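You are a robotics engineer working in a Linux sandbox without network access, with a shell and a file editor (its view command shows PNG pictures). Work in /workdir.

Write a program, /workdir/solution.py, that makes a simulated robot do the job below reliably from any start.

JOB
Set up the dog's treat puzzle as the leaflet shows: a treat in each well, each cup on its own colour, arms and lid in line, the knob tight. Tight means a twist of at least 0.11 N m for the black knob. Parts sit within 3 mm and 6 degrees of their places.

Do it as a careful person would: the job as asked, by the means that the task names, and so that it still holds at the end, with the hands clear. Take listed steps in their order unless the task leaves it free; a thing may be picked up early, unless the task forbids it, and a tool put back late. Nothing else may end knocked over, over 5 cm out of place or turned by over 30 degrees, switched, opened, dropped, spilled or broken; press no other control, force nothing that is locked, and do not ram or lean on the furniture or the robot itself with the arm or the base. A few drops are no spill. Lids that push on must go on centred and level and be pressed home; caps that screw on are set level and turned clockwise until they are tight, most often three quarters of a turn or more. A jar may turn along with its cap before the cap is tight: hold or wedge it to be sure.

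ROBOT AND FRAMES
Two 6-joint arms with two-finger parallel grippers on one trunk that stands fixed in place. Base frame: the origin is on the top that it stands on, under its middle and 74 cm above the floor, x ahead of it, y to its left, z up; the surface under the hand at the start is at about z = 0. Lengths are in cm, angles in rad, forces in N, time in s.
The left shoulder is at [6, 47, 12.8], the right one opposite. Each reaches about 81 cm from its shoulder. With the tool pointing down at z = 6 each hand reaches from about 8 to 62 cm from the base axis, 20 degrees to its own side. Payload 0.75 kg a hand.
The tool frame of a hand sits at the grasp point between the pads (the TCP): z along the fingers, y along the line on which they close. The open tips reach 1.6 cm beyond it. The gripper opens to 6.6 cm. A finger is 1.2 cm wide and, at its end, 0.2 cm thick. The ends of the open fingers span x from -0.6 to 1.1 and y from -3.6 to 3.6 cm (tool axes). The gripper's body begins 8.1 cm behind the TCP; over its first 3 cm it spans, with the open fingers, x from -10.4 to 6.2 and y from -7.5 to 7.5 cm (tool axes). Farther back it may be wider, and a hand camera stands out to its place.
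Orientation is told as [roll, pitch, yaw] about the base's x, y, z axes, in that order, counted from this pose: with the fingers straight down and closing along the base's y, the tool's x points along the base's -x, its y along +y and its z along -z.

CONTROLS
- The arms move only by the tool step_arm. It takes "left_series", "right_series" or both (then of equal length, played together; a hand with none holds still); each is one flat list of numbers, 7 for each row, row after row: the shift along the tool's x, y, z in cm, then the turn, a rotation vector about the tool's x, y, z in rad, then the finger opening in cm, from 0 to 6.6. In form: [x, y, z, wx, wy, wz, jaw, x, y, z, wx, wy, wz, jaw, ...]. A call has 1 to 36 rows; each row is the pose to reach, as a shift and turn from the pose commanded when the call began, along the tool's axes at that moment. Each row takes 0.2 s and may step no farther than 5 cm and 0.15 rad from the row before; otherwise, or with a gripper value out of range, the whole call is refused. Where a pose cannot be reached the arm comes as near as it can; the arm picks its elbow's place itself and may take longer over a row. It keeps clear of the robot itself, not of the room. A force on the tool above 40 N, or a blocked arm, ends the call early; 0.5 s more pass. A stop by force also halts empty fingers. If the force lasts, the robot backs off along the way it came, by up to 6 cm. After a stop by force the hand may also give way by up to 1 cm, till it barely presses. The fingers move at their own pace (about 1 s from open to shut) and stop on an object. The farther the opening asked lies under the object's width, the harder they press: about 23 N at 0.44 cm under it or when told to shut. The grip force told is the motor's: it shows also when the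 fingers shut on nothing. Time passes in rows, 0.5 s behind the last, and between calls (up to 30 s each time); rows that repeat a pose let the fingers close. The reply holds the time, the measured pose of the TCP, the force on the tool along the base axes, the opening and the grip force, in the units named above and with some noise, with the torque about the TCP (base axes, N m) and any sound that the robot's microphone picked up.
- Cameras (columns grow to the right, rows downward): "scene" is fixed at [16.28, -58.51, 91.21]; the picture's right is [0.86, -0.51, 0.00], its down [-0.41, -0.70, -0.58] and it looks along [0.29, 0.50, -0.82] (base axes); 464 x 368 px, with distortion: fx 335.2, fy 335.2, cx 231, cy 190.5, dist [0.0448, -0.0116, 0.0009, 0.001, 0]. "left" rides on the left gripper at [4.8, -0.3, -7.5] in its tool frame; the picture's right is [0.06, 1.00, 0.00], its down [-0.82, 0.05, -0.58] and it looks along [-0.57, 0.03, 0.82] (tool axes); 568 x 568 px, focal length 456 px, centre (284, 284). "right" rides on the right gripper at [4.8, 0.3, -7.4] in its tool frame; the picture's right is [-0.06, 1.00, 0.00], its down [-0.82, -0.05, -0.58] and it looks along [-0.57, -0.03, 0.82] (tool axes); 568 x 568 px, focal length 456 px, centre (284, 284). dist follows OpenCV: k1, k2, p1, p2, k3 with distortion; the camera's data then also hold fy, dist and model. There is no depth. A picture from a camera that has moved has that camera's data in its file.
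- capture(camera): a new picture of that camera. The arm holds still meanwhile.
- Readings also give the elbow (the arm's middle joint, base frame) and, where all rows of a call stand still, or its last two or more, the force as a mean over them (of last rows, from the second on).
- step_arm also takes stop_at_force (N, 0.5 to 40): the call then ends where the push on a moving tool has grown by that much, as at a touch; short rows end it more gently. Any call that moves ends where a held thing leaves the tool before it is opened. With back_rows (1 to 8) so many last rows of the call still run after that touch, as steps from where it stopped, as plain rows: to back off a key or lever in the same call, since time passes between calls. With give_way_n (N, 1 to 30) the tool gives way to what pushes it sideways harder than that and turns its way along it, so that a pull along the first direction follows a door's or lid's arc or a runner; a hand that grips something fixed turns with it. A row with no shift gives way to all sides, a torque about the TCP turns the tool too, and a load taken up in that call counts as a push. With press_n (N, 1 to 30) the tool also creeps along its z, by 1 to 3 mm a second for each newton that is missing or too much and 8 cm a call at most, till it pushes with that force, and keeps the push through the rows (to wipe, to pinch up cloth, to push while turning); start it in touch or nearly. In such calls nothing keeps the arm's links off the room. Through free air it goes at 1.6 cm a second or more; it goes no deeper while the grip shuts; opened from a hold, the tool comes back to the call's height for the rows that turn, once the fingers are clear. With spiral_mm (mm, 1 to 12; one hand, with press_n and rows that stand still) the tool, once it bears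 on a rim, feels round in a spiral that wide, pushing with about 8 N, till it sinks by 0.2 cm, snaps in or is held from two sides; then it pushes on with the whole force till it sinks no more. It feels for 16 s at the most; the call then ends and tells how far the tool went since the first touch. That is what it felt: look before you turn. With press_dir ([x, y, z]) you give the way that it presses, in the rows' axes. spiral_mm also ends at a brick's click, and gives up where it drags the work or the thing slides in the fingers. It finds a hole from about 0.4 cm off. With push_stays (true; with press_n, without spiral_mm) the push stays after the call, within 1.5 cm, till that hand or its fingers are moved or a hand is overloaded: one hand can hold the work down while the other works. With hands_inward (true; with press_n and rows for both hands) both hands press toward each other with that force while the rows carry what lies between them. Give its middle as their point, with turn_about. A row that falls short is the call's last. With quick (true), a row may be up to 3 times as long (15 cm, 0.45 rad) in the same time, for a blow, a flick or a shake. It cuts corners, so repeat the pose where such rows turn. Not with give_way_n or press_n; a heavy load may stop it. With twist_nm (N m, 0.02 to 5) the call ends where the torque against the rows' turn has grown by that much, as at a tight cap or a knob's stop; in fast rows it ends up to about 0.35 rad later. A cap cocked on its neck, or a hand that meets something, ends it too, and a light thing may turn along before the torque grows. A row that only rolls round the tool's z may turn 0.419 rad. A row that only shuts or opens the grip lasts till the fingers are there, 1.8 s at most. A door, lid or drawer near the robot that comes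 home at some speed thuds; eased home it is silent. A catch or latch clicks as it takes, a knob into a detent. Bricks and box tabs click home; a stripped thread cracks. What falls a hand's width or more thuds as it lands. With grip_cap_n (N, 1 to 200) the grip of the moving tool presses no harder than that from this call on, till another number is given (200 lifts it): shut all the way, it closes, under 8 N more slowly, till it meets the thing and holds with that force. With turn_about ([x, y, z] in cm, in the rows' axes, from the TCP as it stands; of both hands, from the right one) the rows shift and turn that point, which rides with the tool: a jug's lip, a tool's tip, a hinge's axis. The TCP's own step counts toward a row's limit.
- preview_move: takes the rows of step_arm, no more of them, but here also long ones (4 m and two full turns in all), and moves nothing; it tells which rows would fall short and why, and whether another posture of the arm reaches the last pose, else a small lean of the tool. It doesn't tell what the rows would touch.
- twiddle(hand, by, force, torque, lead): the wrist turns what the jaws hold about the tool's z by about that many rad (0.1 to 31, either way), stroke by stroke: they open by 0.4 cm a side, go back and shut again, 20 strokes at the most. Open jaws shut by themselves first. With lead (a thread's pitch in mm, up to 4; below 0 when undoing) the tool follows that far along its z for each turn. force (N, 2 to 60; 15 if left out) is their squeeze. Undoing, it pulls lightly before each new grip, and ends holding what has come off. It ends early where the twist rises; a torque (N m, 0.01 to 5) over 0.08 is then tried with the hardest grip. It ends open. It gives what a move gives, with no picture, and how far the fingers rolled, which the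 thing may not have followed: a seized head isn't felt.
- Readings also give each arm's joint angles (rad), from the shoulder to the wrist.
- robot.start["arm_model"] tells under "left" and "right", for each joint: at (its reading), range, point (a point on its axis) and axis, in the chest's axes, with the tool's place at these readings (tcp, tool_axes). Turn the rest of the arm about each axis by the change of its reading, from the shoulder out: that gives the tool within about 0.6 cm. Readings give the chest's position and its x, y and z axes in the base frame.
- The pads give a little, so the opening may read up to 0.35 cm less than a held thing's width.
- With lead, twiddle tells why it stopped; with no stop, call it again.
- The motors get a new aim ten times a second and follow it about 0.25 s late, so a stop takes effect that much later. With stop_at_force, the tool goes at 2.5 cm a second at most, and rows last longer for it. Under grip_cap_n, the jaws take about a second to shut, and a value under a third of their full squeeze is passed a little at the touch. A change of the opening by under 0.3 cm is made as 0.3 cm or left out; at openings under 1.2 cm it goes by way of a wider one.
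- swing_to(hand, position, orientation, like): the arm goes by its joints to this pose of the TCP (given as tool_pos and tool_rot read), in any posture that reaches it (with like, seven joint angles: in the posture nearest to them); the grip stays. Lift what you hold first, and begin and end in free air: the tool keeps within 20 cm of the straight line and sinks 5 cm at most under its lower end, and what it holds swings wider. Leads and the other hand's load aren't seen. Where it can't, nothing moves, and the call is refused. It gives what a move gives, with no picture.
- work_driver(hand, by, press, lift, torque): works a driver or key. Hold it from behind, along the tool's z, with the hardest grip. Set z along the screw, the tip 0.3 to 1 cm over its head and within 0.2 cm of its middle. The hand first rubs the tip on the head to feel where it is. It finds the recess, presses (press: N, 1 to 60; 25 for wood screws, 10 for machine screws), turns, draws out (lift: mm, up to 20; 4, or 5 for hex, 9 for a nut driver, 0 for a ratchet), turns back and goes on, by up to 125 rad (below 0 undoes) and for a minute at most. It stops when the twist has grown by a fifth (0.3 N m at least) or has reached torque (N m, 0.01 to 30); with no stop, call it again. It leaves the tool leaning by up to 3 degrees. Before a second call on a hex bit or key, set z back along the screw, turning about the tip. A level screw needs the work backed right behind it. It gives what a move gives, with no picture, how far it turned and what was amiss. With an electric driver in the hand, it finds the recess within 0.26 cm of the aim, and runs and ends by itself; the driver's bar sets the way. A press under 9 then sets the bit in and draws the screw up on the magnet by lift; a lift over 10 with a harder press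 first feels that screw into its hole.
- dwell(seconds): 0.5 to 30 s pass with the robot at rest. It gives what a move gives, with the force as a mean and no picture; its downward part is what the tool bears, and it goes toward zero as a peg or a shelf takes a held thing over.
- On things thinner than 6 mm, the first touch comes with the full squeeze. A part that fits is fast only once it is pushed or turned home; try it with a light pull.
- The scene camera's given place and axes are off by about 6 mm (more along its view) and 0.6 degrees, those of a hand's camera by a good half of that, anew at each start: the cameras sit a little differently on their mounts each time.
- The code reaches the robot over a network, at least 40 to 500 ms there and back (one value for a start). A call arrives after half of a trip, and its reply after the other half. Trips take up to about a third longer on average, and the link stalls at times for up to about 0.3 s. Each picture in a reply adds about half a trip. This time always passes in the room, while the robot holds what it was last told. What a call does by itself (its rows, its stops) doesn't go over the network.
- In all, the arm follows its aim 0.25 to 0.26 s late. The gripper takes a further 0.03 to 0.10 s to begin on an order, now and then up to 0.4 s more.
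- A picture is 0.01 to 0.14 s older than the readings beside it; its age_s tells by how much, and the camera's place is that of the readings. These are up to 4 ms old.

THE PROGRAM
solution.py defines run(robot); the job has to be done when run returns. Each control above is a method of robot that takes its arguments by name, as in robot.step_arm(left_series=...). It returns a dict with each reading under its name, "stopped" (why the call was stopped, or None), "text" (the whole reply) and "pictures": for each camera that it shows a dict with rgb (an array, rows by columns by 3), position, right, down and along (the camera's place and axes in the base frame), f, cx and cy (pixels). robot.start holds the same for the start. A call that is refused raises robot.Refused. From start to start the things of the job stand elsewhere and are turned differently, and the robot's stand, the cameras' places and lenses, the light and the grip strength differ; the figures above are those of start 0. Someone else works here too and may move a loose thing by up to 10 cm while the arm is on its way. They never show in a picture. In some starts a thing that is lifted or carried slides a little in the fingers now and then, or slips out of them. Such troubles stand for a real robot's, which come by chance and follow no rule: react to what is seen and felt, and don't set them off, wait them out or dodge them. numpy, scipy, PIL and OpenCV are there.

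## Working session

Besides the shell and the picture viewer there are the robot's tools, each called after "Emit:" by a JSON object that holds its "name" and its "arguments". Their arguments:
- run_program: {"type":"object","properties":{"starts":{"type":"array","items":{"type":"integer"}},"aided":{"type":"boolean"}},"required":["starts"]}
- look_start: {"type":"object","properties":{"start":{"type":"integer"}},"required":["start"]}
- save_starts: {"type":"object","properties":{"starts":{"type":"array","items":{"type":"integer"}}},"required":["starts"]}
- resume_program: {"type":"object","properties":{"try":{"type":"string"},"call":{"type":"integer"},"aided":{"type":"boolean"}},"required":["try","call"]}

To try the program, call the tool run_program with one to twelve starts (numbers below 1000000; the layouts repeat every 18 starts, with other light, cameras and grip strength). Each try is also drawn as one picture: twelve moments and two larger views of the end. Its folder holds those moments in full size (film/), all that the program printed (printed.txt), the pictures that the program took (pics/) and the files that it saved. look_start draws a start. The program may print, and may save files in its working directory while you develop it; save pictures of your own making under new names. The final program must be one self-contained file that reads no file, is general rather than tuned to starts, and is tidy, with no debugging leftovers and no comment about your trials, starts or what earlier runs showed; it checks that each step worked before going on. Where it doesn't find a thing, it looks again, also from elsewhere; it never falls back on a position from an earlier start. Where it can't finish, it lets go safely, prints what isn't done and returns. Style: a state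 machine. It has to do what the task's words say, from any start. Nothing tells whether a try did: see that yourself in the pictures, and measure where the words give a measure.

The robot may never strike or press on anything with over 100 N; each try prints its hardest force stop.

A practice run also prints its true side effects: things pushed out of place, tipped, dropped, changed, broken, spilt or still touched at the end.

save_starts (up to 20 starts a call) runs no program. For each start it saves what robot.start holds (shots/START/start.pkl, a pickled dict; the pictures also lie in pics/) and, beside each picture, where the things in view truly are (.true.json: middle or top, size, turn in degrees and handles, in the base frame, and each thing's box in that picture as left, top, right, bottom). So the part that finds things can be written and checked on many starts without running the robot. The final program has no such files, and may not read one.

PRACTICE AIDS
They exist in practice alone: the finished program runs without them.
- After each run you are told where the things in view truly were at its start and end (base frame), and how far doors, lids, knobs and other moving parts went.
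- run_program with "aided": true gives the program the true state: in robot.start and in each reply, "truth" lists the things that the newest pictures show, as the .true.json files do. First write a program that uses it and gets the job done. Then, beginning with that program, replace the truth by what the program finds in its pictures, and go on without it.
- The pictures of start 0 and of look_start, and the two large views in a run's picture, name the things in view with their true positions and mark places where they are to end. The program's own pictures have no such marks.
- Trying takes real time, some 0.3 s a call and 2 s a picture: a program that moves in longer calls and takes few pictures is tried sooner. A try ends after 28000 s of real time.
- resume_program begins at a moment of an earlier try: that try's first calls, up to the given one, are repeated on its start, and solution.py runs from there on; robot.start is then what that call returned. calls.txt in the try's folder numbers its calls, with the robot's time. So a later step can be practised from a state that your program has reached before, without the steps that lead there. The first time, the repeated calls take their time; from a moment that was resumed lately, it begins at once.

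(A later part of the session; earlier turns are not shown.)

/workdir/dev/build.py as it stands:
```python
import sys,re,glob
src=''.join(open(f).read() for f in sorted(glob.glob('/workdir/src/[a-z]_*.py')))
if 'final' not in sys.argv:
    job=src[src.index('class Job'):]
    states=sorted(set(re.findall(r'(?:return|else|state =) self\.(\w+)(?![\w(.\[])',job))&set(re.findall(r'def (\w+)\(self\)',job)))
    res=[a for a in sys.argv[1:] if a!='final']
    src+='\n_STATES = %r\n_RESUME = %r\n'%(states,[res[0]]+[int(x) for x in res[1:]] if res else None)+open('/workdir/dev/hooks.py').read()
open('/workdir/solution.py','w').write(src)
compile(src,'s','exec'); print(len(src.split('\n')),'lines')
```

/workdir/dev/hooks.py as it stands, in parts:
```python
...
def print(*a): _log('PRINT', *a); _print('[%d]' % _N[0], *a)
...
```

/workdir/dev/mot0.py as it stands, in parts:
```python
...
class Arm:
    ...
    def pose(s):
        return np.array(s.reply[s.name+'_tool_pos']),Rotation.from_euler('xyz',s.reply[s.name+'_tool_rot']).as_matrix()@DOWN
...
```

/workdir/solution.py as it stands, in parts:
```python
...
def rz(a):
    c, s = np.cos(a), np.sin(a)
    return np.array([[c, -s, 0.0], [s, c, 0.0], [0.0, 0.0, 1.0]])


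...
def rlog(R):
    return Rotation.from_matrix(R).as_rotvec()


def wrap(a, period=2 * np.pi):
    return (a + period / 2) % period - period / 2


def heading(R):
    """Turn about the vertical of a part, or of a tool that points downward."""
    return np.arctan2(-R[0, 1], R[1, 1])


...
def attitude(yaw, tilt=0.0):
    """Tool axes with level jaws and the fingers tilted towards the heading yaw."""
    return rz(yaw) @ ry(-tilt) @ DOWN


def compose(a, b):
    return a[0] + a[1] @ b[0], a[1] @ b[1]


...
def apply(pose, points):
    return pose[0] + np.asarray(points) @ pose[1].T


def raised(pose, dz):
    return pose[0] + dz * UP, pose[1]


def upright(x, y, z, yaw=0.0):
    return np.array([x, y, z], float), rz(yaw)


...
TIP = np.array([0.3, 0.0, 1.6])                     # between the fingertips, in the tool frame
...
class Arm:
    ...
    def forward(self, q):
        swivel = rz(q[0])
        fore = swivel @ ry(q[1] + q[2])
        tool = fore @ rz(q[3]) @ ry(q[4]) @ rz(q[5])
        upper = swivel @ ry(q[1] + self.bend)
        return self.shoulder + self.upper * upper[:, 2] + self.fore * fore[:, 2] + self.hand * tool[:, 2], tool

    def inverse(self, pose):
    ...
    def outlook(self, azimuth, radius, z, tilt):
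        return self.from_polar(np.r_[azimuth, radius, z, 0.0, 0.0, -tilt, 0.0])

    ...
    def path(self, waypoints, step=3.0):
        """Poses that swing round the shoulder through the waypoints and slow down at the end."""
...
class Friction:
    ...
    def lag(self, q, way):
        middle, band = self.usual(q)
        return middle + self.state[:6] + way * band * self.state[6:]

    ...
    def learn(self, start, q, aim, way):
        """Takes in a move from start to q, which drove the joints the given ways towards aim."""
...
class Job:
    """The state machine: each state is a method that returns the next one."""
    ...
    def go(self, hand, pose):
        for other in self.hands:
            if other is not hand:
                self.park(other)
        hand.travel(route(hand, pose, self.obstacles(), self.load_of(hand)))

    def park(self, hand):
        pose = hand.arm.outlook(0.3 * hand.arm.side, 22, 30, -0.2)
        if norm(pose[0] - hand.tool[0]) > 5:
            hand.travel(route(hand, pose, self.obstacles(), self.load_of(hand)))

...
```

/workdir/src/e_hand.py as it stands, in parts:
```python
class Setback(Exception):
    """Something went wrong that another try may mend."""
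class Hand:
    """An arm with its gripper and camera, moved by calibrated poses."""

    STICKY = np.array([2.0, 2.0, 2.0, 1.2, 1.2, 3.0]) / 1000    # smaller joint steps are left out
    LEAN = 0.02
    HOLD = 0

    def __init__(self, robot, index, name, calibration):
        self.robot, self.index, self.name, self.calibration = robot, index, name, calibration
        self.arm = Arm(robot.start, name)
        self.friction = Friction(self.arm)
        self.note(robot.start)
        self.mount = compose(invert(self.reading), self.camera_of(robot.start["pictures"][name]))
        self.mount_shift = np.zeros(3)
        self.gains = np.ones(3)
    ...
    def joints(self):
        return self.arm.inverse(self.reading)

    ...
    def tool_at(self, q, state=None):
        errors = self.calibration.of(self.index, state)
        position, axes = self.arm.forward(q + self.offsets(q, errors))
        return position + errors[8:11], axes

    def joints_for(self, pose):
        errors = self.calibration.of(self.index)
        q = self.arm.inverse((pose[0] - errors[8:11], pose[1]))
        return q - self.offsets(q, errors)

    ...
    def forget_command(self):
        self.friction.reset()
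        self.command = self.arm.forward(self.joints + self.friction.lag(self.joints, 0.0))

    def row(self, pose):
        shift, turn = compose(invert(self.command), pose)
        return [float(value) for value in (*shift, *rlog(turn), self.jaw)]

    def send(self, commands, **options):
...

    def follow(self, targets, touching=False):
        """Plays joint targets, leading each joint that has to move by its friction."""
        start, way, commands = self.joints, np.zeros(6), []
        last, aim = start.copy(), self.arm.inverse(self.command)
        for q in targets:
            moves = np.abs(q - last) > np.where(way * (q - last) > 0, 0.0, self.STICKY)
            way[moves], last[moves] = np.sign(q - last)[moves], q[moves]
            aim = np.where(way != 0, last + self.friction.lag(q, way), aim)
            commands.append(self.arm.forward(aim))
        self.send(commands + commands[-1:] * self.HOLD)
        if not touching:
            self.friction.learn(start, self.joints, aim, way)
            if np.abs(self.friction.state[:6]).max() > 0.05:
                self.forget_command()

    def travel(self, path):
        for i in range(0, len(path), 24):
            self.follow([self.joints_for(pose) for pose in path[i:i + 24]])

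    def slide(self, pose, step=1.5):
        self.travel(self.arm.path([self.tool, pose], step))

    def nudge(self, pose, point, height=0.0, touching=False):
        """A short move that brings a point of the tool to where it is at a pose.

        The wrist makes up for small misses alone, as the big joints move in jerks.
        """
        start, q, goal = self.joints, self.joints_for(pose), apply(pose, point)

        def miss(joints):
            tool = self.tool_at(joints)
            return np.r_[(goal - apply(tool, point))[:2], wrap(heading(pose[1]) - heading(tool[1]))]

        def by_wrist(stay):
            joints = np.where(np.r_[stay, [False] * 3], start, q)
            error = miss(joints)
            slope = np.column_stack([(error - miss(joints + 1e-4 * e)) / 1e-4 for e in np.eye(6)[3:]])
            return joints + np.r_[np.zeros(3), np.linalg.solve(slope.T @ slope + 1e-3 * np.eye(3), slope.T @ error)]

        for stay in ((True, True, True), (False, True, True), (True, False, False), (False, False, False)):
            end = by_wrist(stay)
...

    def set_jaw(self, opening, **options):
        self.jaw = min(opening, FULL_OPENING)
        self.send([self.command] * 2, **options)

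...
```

```bash
cd /workdir && cat > dev/an3.py <<'E'
import pickle,sys,numpy as np
np.set_printoptions(precision=2,suppress=True,linewidth=200)
O=sum([pickle.load(open(f'runs/{r}/log.pkl','rb')) for r in sys.argv[1:]],[])
for key in sorted({(o[1],o[2]) for o in O}):
    o=[x for x in O if (x[1],x[2])==key]; R=np.array([x[5] for x in o])
    print(key,'n',[x[4] for x in o]); 
    for k,nm in enumerate('rtz'): print('    ',nm,'rms',np.sqrt((R[:,:,k]**2).mean(0)),'max',np.abs(R[:,:,k]).max(0), 'mean',R[:,2:,k].mean().round(2))
for o in O[15::16]: print(o[0],o[6][:6]*1000,o[6][6:])
E
python3 dev/an3.py 011_start2 011_start4
```

```text
(0, 36) n [4, 1, 1, 2, 1, 3, 6, 4]
     r rms [0.07 0.03 0.09 0.06 0.05] max [0.12 0.05 0.21 0.1  0.1 ] mean -0.03
     t rms [0.13 0.03 0.05 0.04 0.03] max [0.29 0.05 0.11 0.07 0.06] mean 0.01
     z rms [0.1  0.12 0.07 0.05 0.09] max [0.16 0.18 0.18 0.08 0.16] mean -0.04
(0, 50) n [7, 7, 3, 5, 7, 1, 3, 3]
     r rms [0.12 0.05 0.07 0.07 0.1 ] max [0.25 0.1  0.14 0.11 0.16] mean -0.04
     t rms [0.07 0.02 0.03 0.03 0.02] max [0.12 0.04 0.07 0.05 0.04] mean -0.0
     z rms [0.08 0.18 0.15 0.25 0.13] max [0.13 0.26 0.29 0.54 0.22] mean -0.04
(0, 55.5) n [7, 1, 7, 1, 1, 5, 7, 1]
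     r rms [0.09 0.05 0.07 0.07 0.11] max [0.15 0.1  0.13 0.13 0.15] mean 0.04
     t rms [0.06 0.05 0.04 0.04 0.04] max [0.08 0.11 0.1  0.08 0.07] mean 0.01
     z rms [0.53 0.16 0.1  0.12 0.2 ] max [1.41 0.32 0.19 0.26 0.29] mean 0.04
(0, 58) n [2, 7, 1, 7, 2, 4, 7, 1]
     r rms [0.07 0.07 0.05 0.07 0.07] max [0.14 0.18 0.07 0.11 0.11] mean 0.01
     t rms [0.07 0.02 0.12 0.05 0.05] max [0.13 0.04 0.32 0.08 0.08] mean -0.01
     z rms [0.43 0.12 0.23 0.21 0.17] max [0.74 0.27 0.41 0.36 0.33] mean 0.01
(1, 36) n [5, 5, 7, 3, 1, 1, 1, 1]
     r rms [0.12 0.03 0.08 0.09 0.11] max [0.2  0.04 0.13 0.18 0.24] mean -0.06
     t rms [0.08 0.04 0.04 0.05 0.04] max [0.16 0.07 0.09 0.11 0.07] mean 0.01
     z rms [0.12 0.11 0.11 0.1  0.07] max [0.26 0.22 0.26 0.17 0.15] mean -0.05
(1, 50) n [5, 1, 1, 7, 1, 1, 3, 7]
     r rms [0.1  0.04 0.08 0.05 0.04] max [0.22 0.1  0.15 0.09 0.08] mean -0.02
     t rms [0.07 0.03 0.07 0.06 0.07] max [0.13 0.05 0.14 0.13 0.12] mean 0.0
     z rms [0.17 0.12 0.1  0.17 0.09] max [0.35 0.17 0.18 0.34 0.21] mean -0.01
(1, 55.5) n [7, 5, 3, 3, 5, 4, 4, 1]
     r rms [0.19 0.03 0.07 0.1  0.11] max [0.28 0.04 0.13 0.13 0.16] mean 0.0
     t rms [0.05 0.03 0.05 0.05 0.04] max [0.09 0.04 0.1  0.11 0.08] mean -0.01
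     z rms [0.22 0.15 0.17 0.14 0.24] max [0.44 0.28 0.29 0.27 0.38] mean 0.11
(1, 58) n [6, 7, 7, 2, 5, 7, 5, 4]
     r rms [0.11 0.07 0.11 0.06 0.08] max [0.23 0.16 0.17 0.1  0.15] mean -0.01
     t rms [0.05 0.04 0.05 0.04 0.04] max [0.08 0.06 0.12 0.09 0.05] mean 0.01
     z rms [0.2  0.17 0.2  0.09 0.16] max [0.4  0.34 0.41 0.16 0.29] mean -0.05
left [  5.45   2.99 -11.28  -2.49   5.19   3.56] [0.64 1.03 0.71 0.61 0.64 0.81]
right [ -6.8   14.42 -12.82   1.63  -2.52  -3.95] [0.86 1.03 0.95 0.61 0.45 1.32]
left [-3.3  -3.44 11.96 -7.52 -8.66  0.19] [1.01 0.99 0.93 0.61 0.55 1.22]
right [ -5.42  -4.11  19.67   6.6  -12.41  -0.56] [0.55 1.06 0.97 0.87 0.89 1.24]
```

```bash
cd /workdir && python3 - <<'E'
s=open('src/e_hand.py').read()
a=s.index("    def follow(self"); b=s.index("    def set_jaw(self")
s=s[:a]+'''    def follow(self, targets, touching=False):
        """Plays joint targets. Joints that have to move are led by their friction, the others rest."""
        start, way, commands = self.joints, np.zeros(6), []
        last = start.copy()
        for q in targets:
            moves = np.abs(q - last) > np.where(way * (q - last) > 0, 0.0, 0.002)
            way[moves], last[moves] = np.sign(q - last)[moves], q[moves]
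            aim = last + self.friction.lag(q, way)
            commands.append(self.arm.forward(aim))
        self.send(commands)
        if not touching:
            self.friction.learn(start, self.joints, aim, way)
            if np.abs(self.friction.state[:6]).max() > 0.05:
                self.forget_command()

    def travel(self, path):
        for i in range(0, len(path), 24):
            self.follow([self.joints_for(pose) for pose in path[i:i + 24]])

    def slide(self, pose, step=1.5):
        self.travel(self.arm.path([self.tool, pose], step))

    def nudge(self, q, touching=False):
        """A short, slow move of the joints."""
        start = self.joints
        rows = 1 + int(max(norm(self.tool_at(q)[0] - self.tool[0]) / 0.5, np.abs(q - start).max() / 0.06))
        self.follow(np.linspace(start, q, min(rows, 24) + 1)[1:], touching)

    def swung(self, q, point, z):
        """The joints with the shoulder alone turned so that a point of the tool is at a height."""
        for _ in range(3):
            place = apply(self.tool_at(q), point)
            q = q + np.eye(6)[1] * (place[2] - z) / norm((place - self.arm.shoulder)[:2])
        return q

    def dip(self, point, z, touching=False):
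        """Lowers a point of the tool by the shoulder alone, so that no other joint's jerks spoil the aim."""
        self.nudge(self.swung(self.joints, point, z), touching)
        return apply(self.tool, point)[2] - z

    def aim(self, pose, point, above, tolerance=0.04):
        """Hovers where a dip would bring a point of the tool to its place at a pose."""
        goal = apply(pose, point)

        def miss(q):
            tool = self.tool_at(self.swung(q, point, goal[2]))
            return np.r_[(goal - apply(tool, point))[:2], rlog(pose[1] @ tool[1].T)]

        for _ in range(10):
            start = self.joints
            error = miss(start)
            slope = np.column_stack([(error - miss(start + 1e-4 * e)) / 1e-4 for e in np.eye(6)[3:]])
            step = np.r_[0.0, 0.0, 0.0, np.linalg.lstsq(slope[[0, 1, 4]], error[[0, 1, 4]], 1e-3)[0]]
            step *= np.abs(step) > [0, 0, 0, tolerance / self.arm.hand, tolerance / self.arm.hand, 0.012]
            too_high = apply(self.tool, point)[2] - goal[2] - above
            if norm(miss(start + step)[2:4]) > 0.025 or not -0.35 < too_high < 0.6:
                self.nudge(self.swung(self.joints_for(pose), point, goal[2] + above))
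            elif step.any():
                run_up = start + step - np.sign(step) * 0.012
                self.follow([run_up, run_up, start + step] if self.RUNUP else [start + step])
            else:
                break

'''+s[b:]
s=s.replace("    STICKY = np.array([2.0, 2.0, 2.0, 1.2, 1.2, 3.0]) / 1000    # smaller joint steps are left out\n    LEAN = 0.02\n    HOLD = 0\n","    RUNUP = 1\n")
open('src/e_hand.py','w').write(s)
E
cat > dev/exp3.py <<'E'
import pickle
def run(robot):
    job=Job(robot); out=[]; rng=np.random.default_rng(1)
    for h in job.hands: job.park(h)
    point=TIP
    for h in job.hands:
        nn=[0]; f=h.follow; tr=[]
        def g(t,*a,f=f,h=h,**k):
            nn[0]+=1; s=h.joints; f(t,*a,**k); tr.append((len(t),t[-1]-s,h.joints-s))
        h.follow=g
        for rep in range(2):
          for hold in (0,1):
            h.RUNUP=hold
            for r,tilt,z in ((55.5,0,13),(36,0,13),(50,0,13),(58,.24,13)):
                az=-(0.9 if r>40 else 0.3)*h.arm.side+rng.normal()*.03
                P=lambda dz: compose(upright(*h.arm.outlook(az,r,z+3+dz,0)[0],az+yaw),(np.zeros(3),attitude(0,tilt)))
                yaw=rng.normal()*.4
                job.go(h,h.arm.outlook(az+0.3*h.arm.side,r-4,20,0)); job.go(h,P(1.5)); rec=[]
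                goal=apply(P(-2),point); tr.clear()
                def m(dz):
                    d=goal-apply(h.tool_at(h.swung(h.joints,point,goal[2])),point); d[2]=goal[2]+dz-apply(h.tool,point)[2]; rec.append(rz(-az)@d)
                h.nudge(h.joints_for(P(0))); m(2)
                n=nn[0]; h.aim(P(-2),point,0.7); m(.7); n=nn[0]-n
                for dz in (0,-0.7,-1.5): h.dip(point,goal[2]+dz,touching=True); m(dz)
                out.append((h.name,hold,r,tilt,n,np.array(rec),h.friction.state.copy(),list(tr)))
        job.park(h)
    pickle.dump(out,open('log.pkl','wb'))
E
python3 dev/build.py final && cat dev/exp3.py >> solution.py
```

```text
1502 lines
```

Emit:
{"name": "run_program", "arguments": {"starts": [2,4]}}

```text
start 2: the program ran to its end; ended at 626 s after 378 calls; force stops 0; side effects: none; picture: runs/012_start2/film.png
truly, at the start (base frame, cm): puzzle board middle [35.0, 0.0, 5.2], turned -90.0 degrees; yellow puzzle cup middle [13.1, -9.9, 1.9], turned -77.0 degrees; blue puzzle cup middle [20.2, -17.9, 1.9], turned 120.0 degrees; green puzzle cup middle [30.2, -21.0, 1.9], turned 87.0 degrees; white spacer middle [50.2, 32.7, 0.5], turned -5.0 degrees; orange puzzle arm middle [42.5, 26.6, 1.2], turned -85.0 degrees; teal puzzle arm middle [25.9, 25.2, 1.2], turned 162.0 degrees; purple puzzle lid middle [20.7, 44.0, 0.6], turned 54.0 degrees; round dog treat middle [40.5, -24.6, 1.2], turned -90.0 degrees; round dog treat middle [40.2, -29.8, 1.2], turned -90.0 degrees; round dog treat middle [40.2, -34.9, 1.2], turned -90.0 degrees; round dog treat middle [40.0, -40.5, 1.2], turned -90.0 degrees; round dog treat middle [46.0, -24.1, 1.2], turned -90.0 degrees; round dog treat middle [45.5, -29.9, 1.2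], turned -90.0 degrees; round dog treat middle [46.0, -35.2, 1.2], turned -90.0 degrees; round dog treat middle [45.9, -40.8, 1.2], turned -90.0 degrees
truly, at the end (base frame, cm): puzzle board middle [35.0, 0.0, 5.2], turned -90.0 degrees; red puzzle cup middle [24.0, -53.9, 1.9], turned 122.0 degrees; yellow puzzle cup middle [13.1, -9.9, 1.9], turned -77.0 degrees; blue puzzle cup middle [20.2, -17.9, 1.9], turned 120.0 degrees; green puzzle cup middle [30.2, -21.0, 1.9], turned 87.0 degrees; white spacer middle [50.2, 32.7, 0.5], turned -5.0 degrees; orange puzzle arm middle [42.5, 26.6, 1.2], turned -85.0 degrees; teal puzzle arm middle [25.9, 25.2, 1.2], turned 162.0 degrees; purple puzzle lid middle [20.7, 44.0, 0.6], turned 54.0 degrees; round dog treat middle [40.5, -24.6, 1.2], turned -90.0 degrees; round dog treat middle [40.2, -29.8, 1.2], turned -90.0 degrees; round dog treat middle [40.2, -34.9, 1.2], turned -90.0 degrees; round dog treat middle [40.0, -40.5, 1.2], turned -90.0 degrees; round dog treat middle [46.0, -24.1, 1.2], turned -90.0 degrees; round dog treat middle [45.5, -29.9, 1.2], turned -90.0 degrees; round dog treat middle [46.0, -35.2, 1.2], turned -90.0 degrees

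start 4: the program ran to its end; ended at 588 s after 356 calls; force stops 0; side effects: none; picture: runs/012_start4/film.png
truly, at the start (base frame, cm): puzzle board middle [34.2, -3.1, 5.2], turned 5.0 degrees; red puzzle cup middle [34.6, -54.2, 1.9], turned 28.0 degrees; yellow puzzle cup middle [27.9, -24.0, 1.9], turned -69.0 degrees; blue puzzle cup middle [57.6, -29.8, 1.9], turned -129.0 degrees; green puzzle cup middle [15.4, -34.1, 1.9], turned -140.0 degrees; white spacer middle [28.6, 31.2, 0.5], turned 113.0 degrees; orange puzzle arm middle [30.3, 18.6, 1.2], turned -97.0 degrees; teal puzzle arm middle [34.7, 49.4, 1.2], turned 38.0 degrees; purple puzzle lid middle [50.8, 37.5, 0.6], turned 121.0 degrees; round dog treat middle [39.0, -28.4, 1.2], turned -82.0 degrees; round dog treat middle [39.4, -33.6, 1.2], turned -82.0 degrees; round dog treat middle [40.2, -38.7, 1.2], turned -82.0 degrees; round dog treat middle [40.8, -44.3, 1.2], turned -82.0 degrees; round dog treat middle [44.3, -27.2, 1.2], turned -82.0 degrees; round dog treat middle [44.7, -33.0, 1.2], turned -82.0 degrees; round dog treat middle [45.9, -38.1, 1.2], turned -82.0 degrees
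truly, at the end (base frame, cm): puzzle board middle [34.2, -3.1, 5.2], turned 5.0 degrees; red puzzle cup middle [34.6, -54.2, 1.9], turned 28.0 degrees; yellow puzzle cup middle [27.9, -24.0, 1.9], turned -69.0 degrees; blue puzzle cup middle [57.6, -29.8, 1.9], turned -129.0 degrees; white spacer middle [28.6, 31.2, 0.5], turned 113.0 degrees; orange puzzle arm middle [30.3, 18.6, 1.2], turned -97.0 degrees; teal puzzle arm middle [34.7, 49.4, 1.2], turned 38.0 degrees; purple puzzle lid middle [50.8, 37.5, 0.6], turned 121.0 degrees; round dog treat middle [39.0, -28.4, 1.2], turned -82.0 degrees; round dog treat middle [40.2, -38.7, 1.2], turned -82.0 degrees; round dog treat middle [40.8, -44.3, 1.2], turned -82.0 degrees; round dog treat middle [44.3, -27.2, 1.2], turned -82.0 degrees; round dog treat middle [44.7, -33.0, 1.2], turned -82.0 degrees; black knob middle [35.3, 33.2, 1.4], turned -78.0 degrees; steel treat tray middle [42.6, -35.9, 0.5], turned -82.0 degrees; dog treat tin middle [65.0, -54.0, 6.5], turned -115.0 degrees
```

```bash
cd /workdir && python3 dev/an3.py 012_start2 012_start4
```

```text
(0, 36) n [1, 10, 3, 6, 10, 5, 8, 6]
     r rms [0.1  0.03 0.06 0.08 0.09] max [0.16 0.05 0.11 0.19 0.2 ] mean 0.04
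     t rms [0.12 0.06 0.09 0.1  0.11] max [0.24 0.14 0.18 0.18 0.18] mean 0.03
     z rms [0.15 0.08 0.07 0.13 0.11] max [0.23 0.17 0.14 0.22 0.23] mean -0.01
(0, 50) n [1, 10, 10, 2, 1, 8, 4, 6]
     r rms [0.11 0.04 0.1  0.12 0.2 ] max [0.18 0.1  0.16 0.22 0.38] mean 0.03
     t rms [0.12 0.03 0.05 0.05 0.05] max [0.16 0.07 0.09 0.09 0.1 ] mean 0.02
     z rms [0.18 0.22 0.1  0.17 0.15] max [0.34 0.44 0.21 0.33 0.3 ] mean -0.08
(0, 55.5) n [10, 2, 6, 7, 7, 9, 4, 3]
     r rms [0.09 0.03 0.09 0.14 0.16] max [0.17 0.06 0.17 0.27 0.23] mean -0.03
     t rms [0.13 0.04 0.05 0.05 0.05] max [0.21 0.07 0.07 0.09 0.08] mean -0.01
     z rms [0.66 0.21 0.34 0.39 0.33] max [1.37 0.34 0.55 0.8  0.9 ] mean -0.28
(0, 58) n [10, 5, 10, 8, 10, 7, 4, 1]
     r rms [0.06 0.05 0.1  0.13 0.13] max [0.1  0.11 0.17 0.23 0.24] mean -0.07
     t rms [0.15 0.03 0.07 0.08 0.08] max [0.25 0.04 0.12 0.17 0.15] mean 0.03
     z rms [0.08 0.2  0.37 0.38 0.29] max [0.13 0.41 0.62 0.65 0.64] mean -0.3
(1, 36) n [1, 2, 4, 10, 7, 1, 10, 7]
     r rms [0.1  0.04 0.08 0.09 0.11] max [0.16 0.09 0.16 0.16 0.23] mean 0.05
     t rms [0.11 0.04 0.06 0.06 0.07] max [0.23 0.09 0.1  0.09 0.1 ] mean -0.02
     z rms [0.09 0.08 0.07 0.11 0.12] max [0.17 0.15 0.12 0.2  0.21] mean -0.03
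(1, 50) n [9, 1, 1, 3, 4, 1, 3, 3]
     r rms [0.16 0.03 0.07 0.11 0.12] max [0.31 0.04 0.13 0.17 0.22] mean -0.04
     t rms [0.11 0.02 0.03 0.05 0.05] max [0.23 0.03 0.07 0.07 0.07] mean 0.0
     z rms [0.26 0.18 0.22 0.24 0.16] max [0.45 0.35 0.42 0.4  0.32] mean -0.14
(1, 55.5) n [1, 6, 10, 3, 10, 1, 3, 1]
     r rms [0.07 0.04 0.07 0.12 0.13] max [0.11 0.09 0.14 0.21 0.21] mean 0.06
     t rms [0.06 0.04 0.08 0.11 0.12] max [0.11 0.07 0.1  0.16 0.2 ] mean 0.0
     z rms [0.34 0.21 0.11 0.16 0.22] max [0.53 0.39 0.28 0.38 0.45] mean -0.07
(1, 58) n [5, 10, 5, 7, 3, 3, 1, 7]
     r rms [0.08 0.04 0.08 0.11 0.16] max [0.18 0.1  0.12 0.16 0.29] mean -0.01
     t rms [0.17 0.05 0.08 0.1  0.13] max [0.29 0.13 0.17 0.24 0.32] mean 0.05
     z rms [0.1  0.22 0.21 0.14 0.25] max [0.2  0.46 0.32 0.29 0.37] mean -0.14
left [-0.29 -2.06  3.99 -1.46 -5.86 -0.67] [0.68 1.03 0.91 0.97 0.69 1.03]
right [-3.29 -0.11 12.24  4.12 -7.12 -1.65] [0.78 1.   1.07 0.79 1.01 1.01]
left [ 0.28 -3.9  13.53 -8.67 -8.6  -1.68] [1.26 1.07 1.11 1.1  0.88 1.29]
right [ -0.02  -2.48  13.14   2.51 -11.46   2.62] [0.75 0.96 0.73 0.94 0.86 1.3 ]
```

```bash
cd /workdir && python3 - <<'E'
import pickle,numpy as np
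np.set_printoptions(precision=2,suppress=True,linewidth=200)
O=pickle.load(open('runs/012_start2/log.pkl','rb'))
for o in [O[i] for i in (4,5,6,9,10,21)]:
    print(o[:5])
    for n,want,got in o[7]: print('   ',n,(want*1000).round().astype(int),(got*1000).round().astype(int))
E
```

```text
('left', 1, 55.5, 0, 1)
    4 [  7  43 -27  -4 -10   3] [  7  36 -11  -3 -24   2]
    3 [  0 -51 138  -1 -95   0] [   0  -52  151    1 -104    0]
    1 [0 7 0 0 0 0] [ 0 -1  6  3  0  1]
    2 [ 0 18  0  0  0  0] [ 0 22 -6  3  3 -1]
    2 [ 0 13  0  0  0  0] [  0  27 -25   3  17   1]
('left', 1, 36, 0, 1)
    4 [  0   3  52  -3 -52   1] [ -1   1  55   0 -49   0]
    3 [  0  -1  45  -3 -68   0] [  0   0  42  -4 -64   0]
    2 [ 0 21  0  0  0  0] [ 0 17  3 -3 -4  0]
    2 [ 0 21  0  0  0  0] [ 1 15  0  0 -4  0]
    3 [ 0 28  0  0  0  0] [-1 23  1  0  0  1]
('left', 1, 50, 0, 9)
    4 [  4  11  31   1 -42  -2] [  4  23  27   2 -40   0]
    2 [  0 -23  66  -1 -67  -2] [  1 -10  53  -1 -60  -4]
    3 [ 0  0  0 -3  7  0] [-1 -1  2  2  0 -1]
    3 [ 0  0  0 -3  4  0] [ 0  0  0 -2  0  1]
    3 [ 0  0  0 -3  3  0] [ 0  1 -1 -7  3  1]
    3 [0 0 0 4 0 0] [ 0 -1  3  3 -6  0]
    3 [0 0 0 0 4 0] [ 1  1  2 -1 -2  1]
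    1 [ -3 -12   6   5  -2   0] [  1 -11  10   1   1   1]
    3 [ 0  0  0 -4 -6  0] [ 0 -2  2 -1 -5  2]
    3 [ 0  0  0  0 -4  0] [ 0 -2  5  0 -8  0]
    2 [ 0 11  0  0  0  0] [0 4 0 0 0 0]
    3 [ 0 21  0  0  0  0] [ 0 18 -1  1 -2  0]
    3 [ 0 20  0  0  0  0] [-1 20  1  2  5  1]
('left', 0, 36, 0, 10)
    4 [  8  19  29   3 -44   8] [  5  16  35   3 -45   4]
    3 [  3   0  41   1 -64   3] [ -1   1  35   1 -56  -2]
    1 [0 0 0 7 0 0] [ 1  0  0  1 -1  3]
    1 [0 0 0 5 0 0] [0 0 1 0 0 0]
    1 [0 0 0 5 0 0] [ 0  0  1 11 -3 -3]
    1 [ 0  0  0 -6  3  0] [ 0  0  0 -1  0  0]
    1 [ 0  0  0 -4  3  0] [ 0 -1  1  0  0  0]
    1 [ 0  0  0 -4  0  0] [ 0  1  0 -1  1  2]
    1 [ 0  0  0 -3  0  0] [ 0  1 -1  0  2  0]
    1 [ 0  0  0 -3  0  0] [1 0 0 0 0 1]
    1 [ 0  0  0 -4  0  0] [  0  -2   3 -11  -3   1]
    2 [ 0 21  0  0  0  0] [-1 19  0  0 -1 -1]
    2 [ 0 22  0  0  0  0] [ 1 23  0 -2  3  1]
    2 [ 0 21  0  0  0  0] [-1 26  2  1 -3 -2]
('left', 0, 50, 0, 10)
    4 [  9  -7  64  -4 -54   3] [ 12  -5  59  -4 -49   1]
    3 [ -3 -13  67   0 -70   2] [ -1 -13  65  -2 -66   1]
    1 [ 0  0  0 -4 -2  0] [ 1  0  1 -5 -7 -1]
    1 [ 0  0  0 -2  4  0] [-1  0  2 -7  8  0]
    1 [ 0  0  0  6 -6  0] [  0  -1   1  11 -11   2]
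    1 [ 0  0  0 -5  4  0] [ 0  0  2 -8  5 -2]
    1 [ 0  0  0  4 -3  0] [ 0  1 -2  0  1  0]
    1 [0 0 0 3 0 0] [ 0 -2  4  7 -3  2]
    1 [ 0  0  0 -4 -3  0] [ 0  1 -3 -4 -7 -1]
    1 [0 0 0 0 7 0] [ 0 -2  1 -1  8  0]
    1 [ 0  0  0  0 -2  0] [ 0  1 -3  0 -4  1]
    2 [ 0 15  0  0  0  0] [ 0 14  2  0 -4 -1]
    2 [ 0 13  0  0  0  0] [ 0 11  4  1 -6  0]
    2 [ 0 15  0  0  0  0] [-1 13 -3  1 -3 -1]
('right', 1, 36, 0, 4)
    3 [ -5  10  33   7 -43  -8] [ -5   4  42   7 -46  -4]
    3 [  0   3  40   0 -62  -4] [  1   2  41   1 -61  -1]
    3 [ 0  0  0  0 -3  0] [ 0  1  2  0 -3  0]
    3 [ 0  0  0  0 -4  0] [ 0 -1  1  1 -5  0]
    3 [ 0  0  0 -3  0  0] [ 0  2 -2 -3  2  0]
    2 [ 0 16  0  0  0  0] [-1 14  1  2  3 -1]
    2 [ 0 20  0  0  0  0] [ 0 16  2 -1 -1  1]
    2 [ 0 26  0  0  0  0] [-1 20  0  1  1 -1]
```

```bash
cd /workdir && python3 - <<'E'
s=open('src/e_hand.py').read()
a=s.index("    def follow(self"); b=s.index("    def set_jaw(self")
s=s[:a]+'''    def follow(self, targets, touching=False):
        """Plays joint targets, leading each joint that has to move by its friction."""
        start, way, commands = self.joints, np.zeros(6), []
        last, aim = start.copy(), self.arm.inverse(self.command)
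        for q in targets:
            moves = np.abs(q - last) > np.where(way * (q - last) > 0, 0.0, self.STICKY)
            way[moves], last[moves] = np.sign(q - last)[moves], q[moves]
            aim = np.where(way != 0, last + self.friction.lag(q, way), aim)
            commands.append(self.arm.forward(aim))
        self.send(commands)
        if not touching:
            self.friction.learn(start, self.joints, aim, way)
            if np.abs(self.friction.state[:6]).max() > 0.05:
                self.forget_command()

    def travel(self, path):
        for i in range(0, len(path), 24):
            self.follow([self.joints_for(pose) for pose in path[i:i + 24]])

    def slide(self, pose, step=1.5):
        self.travel(self.arm.path([self.tool, pose], step))

    def miss(self, pose, point):
        return apply(pose, point) - apply(self.tool, point)

    def nudge(self, pose, point, height=0.0, touching=False):
        """A short move that brings a point of the tool to where it is at a pose.

        The big joints move in jerks, so they stay where the wrist can make up for them.
        """
        start, q, goal = self.joints, self.joints_for(pose), apply(pose, point)

        def error(joints):
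            tool = self.tool_at(joints)
            return np.r_[(goal - apply(tool, point))[:2], wrap(heading(pose[1]) - heading(tool[1]))]

        for stay in ([0, 1, 2], [1, 2], [0], []):
            end = q.copy()
            end[stay] = start[stay]
            slope = np.column_stack([(error(end) - error(end + 1e-4 * e)) / 1e-4 for e in np.eye(6)[3:]])
            end[3:] += np.linalg.solve(slope.T @ slope + 1e-3 * np.eye(3), slope.T @ error(end))
            tool = self.tool_at(end)
            if norm(rlog(pose[1].T @ tool[1])) < self.LEAN and (1 not in stay or abs(goal - apply(tool, point))[2] < height):
                break
        step = end - start
        rows = min(24, 1 + int(max(norm(pose[0] - self.tool[0]) / 0.5, np.abs(step).max() / 0.06)))
        run_up = end - np.sign(step) * (np.abs(step) > self.STICKY) * [0.0, 0.0, 0.0, 0.012, 0.012, 0.0]
        small = 1 in stay and np.abs(step).max() < 0.01
        self.follow([run_up, run_up, end] if small else np.linspace(start, end, rows + 1)[1:], touching)

    def settle(self, pose, point, tolerance, height):
        """Nudges until a point of the tool is where it would be at the pose."""
        for _ in range(7):
            miss = self.miss(pose, point)
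            if norm(miss[:2]) < tolerance and abs(miss[2]) < height and norm(rlog(pose[1].T @ self.tool[1])) < 1.5 * self.LEAN:
                return
            self.nudge(pose, point, height)
        if norm(self.miss(pose, point)) > 0.7:
            raise Setback(f"the {self.name} hand is held off")

'''+s[b:]
s=s.replace("    RUNUP = 1\n","    STICKY = np.array([2.0, 2.0, 2.0, 1.8, 1.8, 5.0]) / 1000    # smaller joint steps are left out\n    LEAN = 0.02\n")
open('src/e_hand.py','w').write(s)
E
cat > dev/exp4.py <<'E'
import pickle
def run(robot):
    job=Job(robot); out=[]; texts=[]
    for h in job.hands: job.park(h)
    h=job.hands[0]
    def ok(pose):
        rows=h.row(raised(pose,14))+h.row(pose)
        r=robot.preview_move(left_series=rows); texts.append((pose,r))
        return 'every row is in reach' in r or ('row 2' not in r['text'] and 'rows' not in r['text'].split(';')[0])
    job.go(h,h.arm.outlook(-0.3,28,18,0))
    for az in (0.0,-0.9):
        for tilt in (-0.5,-0.25,0.0,0.3):
            res=[]
            for yaw in np.arange(-3,5)*np.pi/4*0.9:
                lo,hi=10.0,30.0
                for _ in range(5):
                    r=(lo+hi)/2
                    pose=(h.arm.outlook(az,r,1.8,0)[0],attitude(az+yaw,tilt))
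                    if ok(pose): hi=r
                    else: lo=r
                res.append(round(hi,1))
            print(az,tilt,res)
    pickle.dump(texts,open('log.pkl','wb'))
E
python3 dev/build.py final && cat dev/exp4.py >> solution.py
```

```text
1500 lines
```

Emit:
{"name": "run_program", "arguments": {"starts": [2]}}

```text
start 2: the program ran to its end; ended at 122 s after 324 calls; force stops 0; side effects: none; picture: runs/013_start2/film.png
truly, at the start (base frame, cm): puzzle board middle [35.0, 0.0, 5.2], turned -90.0 degrees; yellow puzzle cup middle [13.1, -9.9, 1.9], turned -77.0 degrees; blue puzzle cup middle [20.2, -17.9, 1.9], turned 120.0 degrees; green puzzle cup middle [30.2, -21.0, 1.9], turned 87.0 degrees; white spacer middle [50.2, 32.7, 0.5], turned -5.0 degrees; orange puzzle arm middle [42.5, 26.6, 1.2], turned -85.0 degrees; teal puzzle arm middle [25.9, 25.2, 1.2], turned 162.0 degrees; purple puzzle lid middle [20.7, 44.0, 0.6], turned 54.0 degrees; round dog treat middle [40.5, -24.6, 1.2], turned -90.0 degrees; round dog treat middle [40.2, -29.8, 1.2], turned -90.0 degrees; round dog treat middle [40.2, -34.9, 1.2], turned -90.0 degrees; round dog treat middle [40.0, -40.5, 1.2], turned -90.0 degrees; round dog treat middle [46.0, -24.1, 1.2], turned -90.0 degrees; round dog treat middle [45.5, -29.9, 1.2], turned -90.0 degrees; round dog treat middle [46.0, -35.2, 1.2], turned -90.0 degrees; round dog treat middle [45.9, -40.8, 1.2], turned -90.0 degrees
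truly, at the end (base frame, cm): puzzle board middle [35.0, 0.0, 5.2], turned -90.0 degrees; red puzzle cup middle [24.0, -53.9, 1.9], turned 122.0 degrees; yellow puzzle cup middle [13.1, -9.9, 1.9], turned -77.0 degrees; blue puzzle cup middle [20.2, -17.9, 1.9], turned 120.0 degrees; green puzzle cup middle [30.2, -21.0, 1.9], turned 87.0 degrees; white spacer middle [50.2, 32.7, 0.5], turned -5.0 degrees; orange puzzle arm middle [42.5, 26.6, 1.2], turned -85.0 degrees; teal puzzle arm middle [25.9, 25.2, 1.2], turned 162.0 degrees; purple puzzle lid middle [20.7, 44.0, 0.6], turned 54.0 degrees; round dog treat middle [40.5, -24.6, 1.2], turned -90.0 degrees; round dog treat middle [40.2, -29.8, 1.2], turned -90.0 degrees; round dog treat middle [40.2, -34.9, 1.2], turned -90.0 degrees; round dog treat middle [40.0, -40.5, 1.2], turned -90.0 degrees; round dog treat middle [46.0, -24.1, 1.2], turned -90.0 degrees; round dog treat middle [45.5, -29.9, 1.2], turned -90.0 degrees; round dog treat middle [46.0, -35.2, 1.2], turned -90.0 degrees
0.0 -0.5 [20.0, 17.5, 15.0, 13.1, 15.0, 17.5, 20.6, 26.2]
0.0 -0.25 [17.5, 17.5, 16.2, 12.5, 16.2, 18.1, 18.8, 23.1]
0.0 0.0 [17.5, 17.5, 17.5, 13.8, 17.5, 17.5, 17.5, 15.6]
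0.0 0.3 [16.9, 19.4, 18.8, 19.4, 18.8, 17.5, 16.9, 13.1]
-0.9 -0.5 [20.6, 16.9, 15.0, 13.1, 15.6, 17.5, 20.6, 26.9]
-0.9 -0.25 [18.8, 17.5, 15.0, 13.1, 16.2, 17.5, 18.8, 19.4]
-0.9 0.0 [18.1, 17.5, 16.2, 13.8, 17.5, 17.5, 17.5, 15.6]
-0.9 0.3 [17.5, 17.5, 18.1, 20.0, 18.8, 18.1, 16.2, 11.9]
```

```bash
cd /workdir && cat dev/lay.py; ls dev runs/013_start2/film | head -60
```

```text
import json,glob,numpy as np,pickle
def truth(s):
    T={}
    for f in glob.glob(f'/workdir/shots/{s}/pics/*.true.json'):
        d=json.load(open(f)); L=d if isinstance(d,list) else d.get('things',d)
        for t in L: T[t['name']]=t
    return T
if __name__=='__main__':
  for s in range(18):
    T=truth(s); S=pickle.load(open(f'shots/{s}/start.pkl','rb'))
    sh=[np.array(S['arm_model'][h]['point'][1])[:2]+S['chest position'][:2] for h in ('left','right')]
    b=T.get('puzzle board')
    if s==0: print(list(T), sh)
    print(s,b and (b['centre'][:2],b['yaw'],[round(float(np.linalg.norm(b['centre'][:2]-x))) for x in sh]),[(n[:7],t['centre'],t['size'],t['yaw'],t.get('tilt')) for n,t in T.items() if not any(k in n for k in ('treat ','cup','arm','lid','spacer','board'))], sh[0].round(0))
dev:
an2.py
an3.py
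base0.py
base1.py
build.py
cal1.pkl
cal1.py
cal2.pkl
cal2.py
cal3.py
exp1.py
exp2.py
exp3.py
exp4.py
fing.py
hooks.py
lay.py
m_left0.png
m_left1.png
m_right0.png
m_right1.png
m_scene0.png
m_scene1.png
mont.py
mot0.py
ob.py
off.py
pl.py
px.py
step.py
step2.py
step3.py
sz.py
v.png
v2.png

runs/013_start2/film:
00_0s.png
01_12s.png
02_23s.png
03_33s.png
04_43s.png
05_53s.png
06_69s.png
07_79s.png
08_89s.png
09_99s.png
10_110s.png
11_122s.png
```

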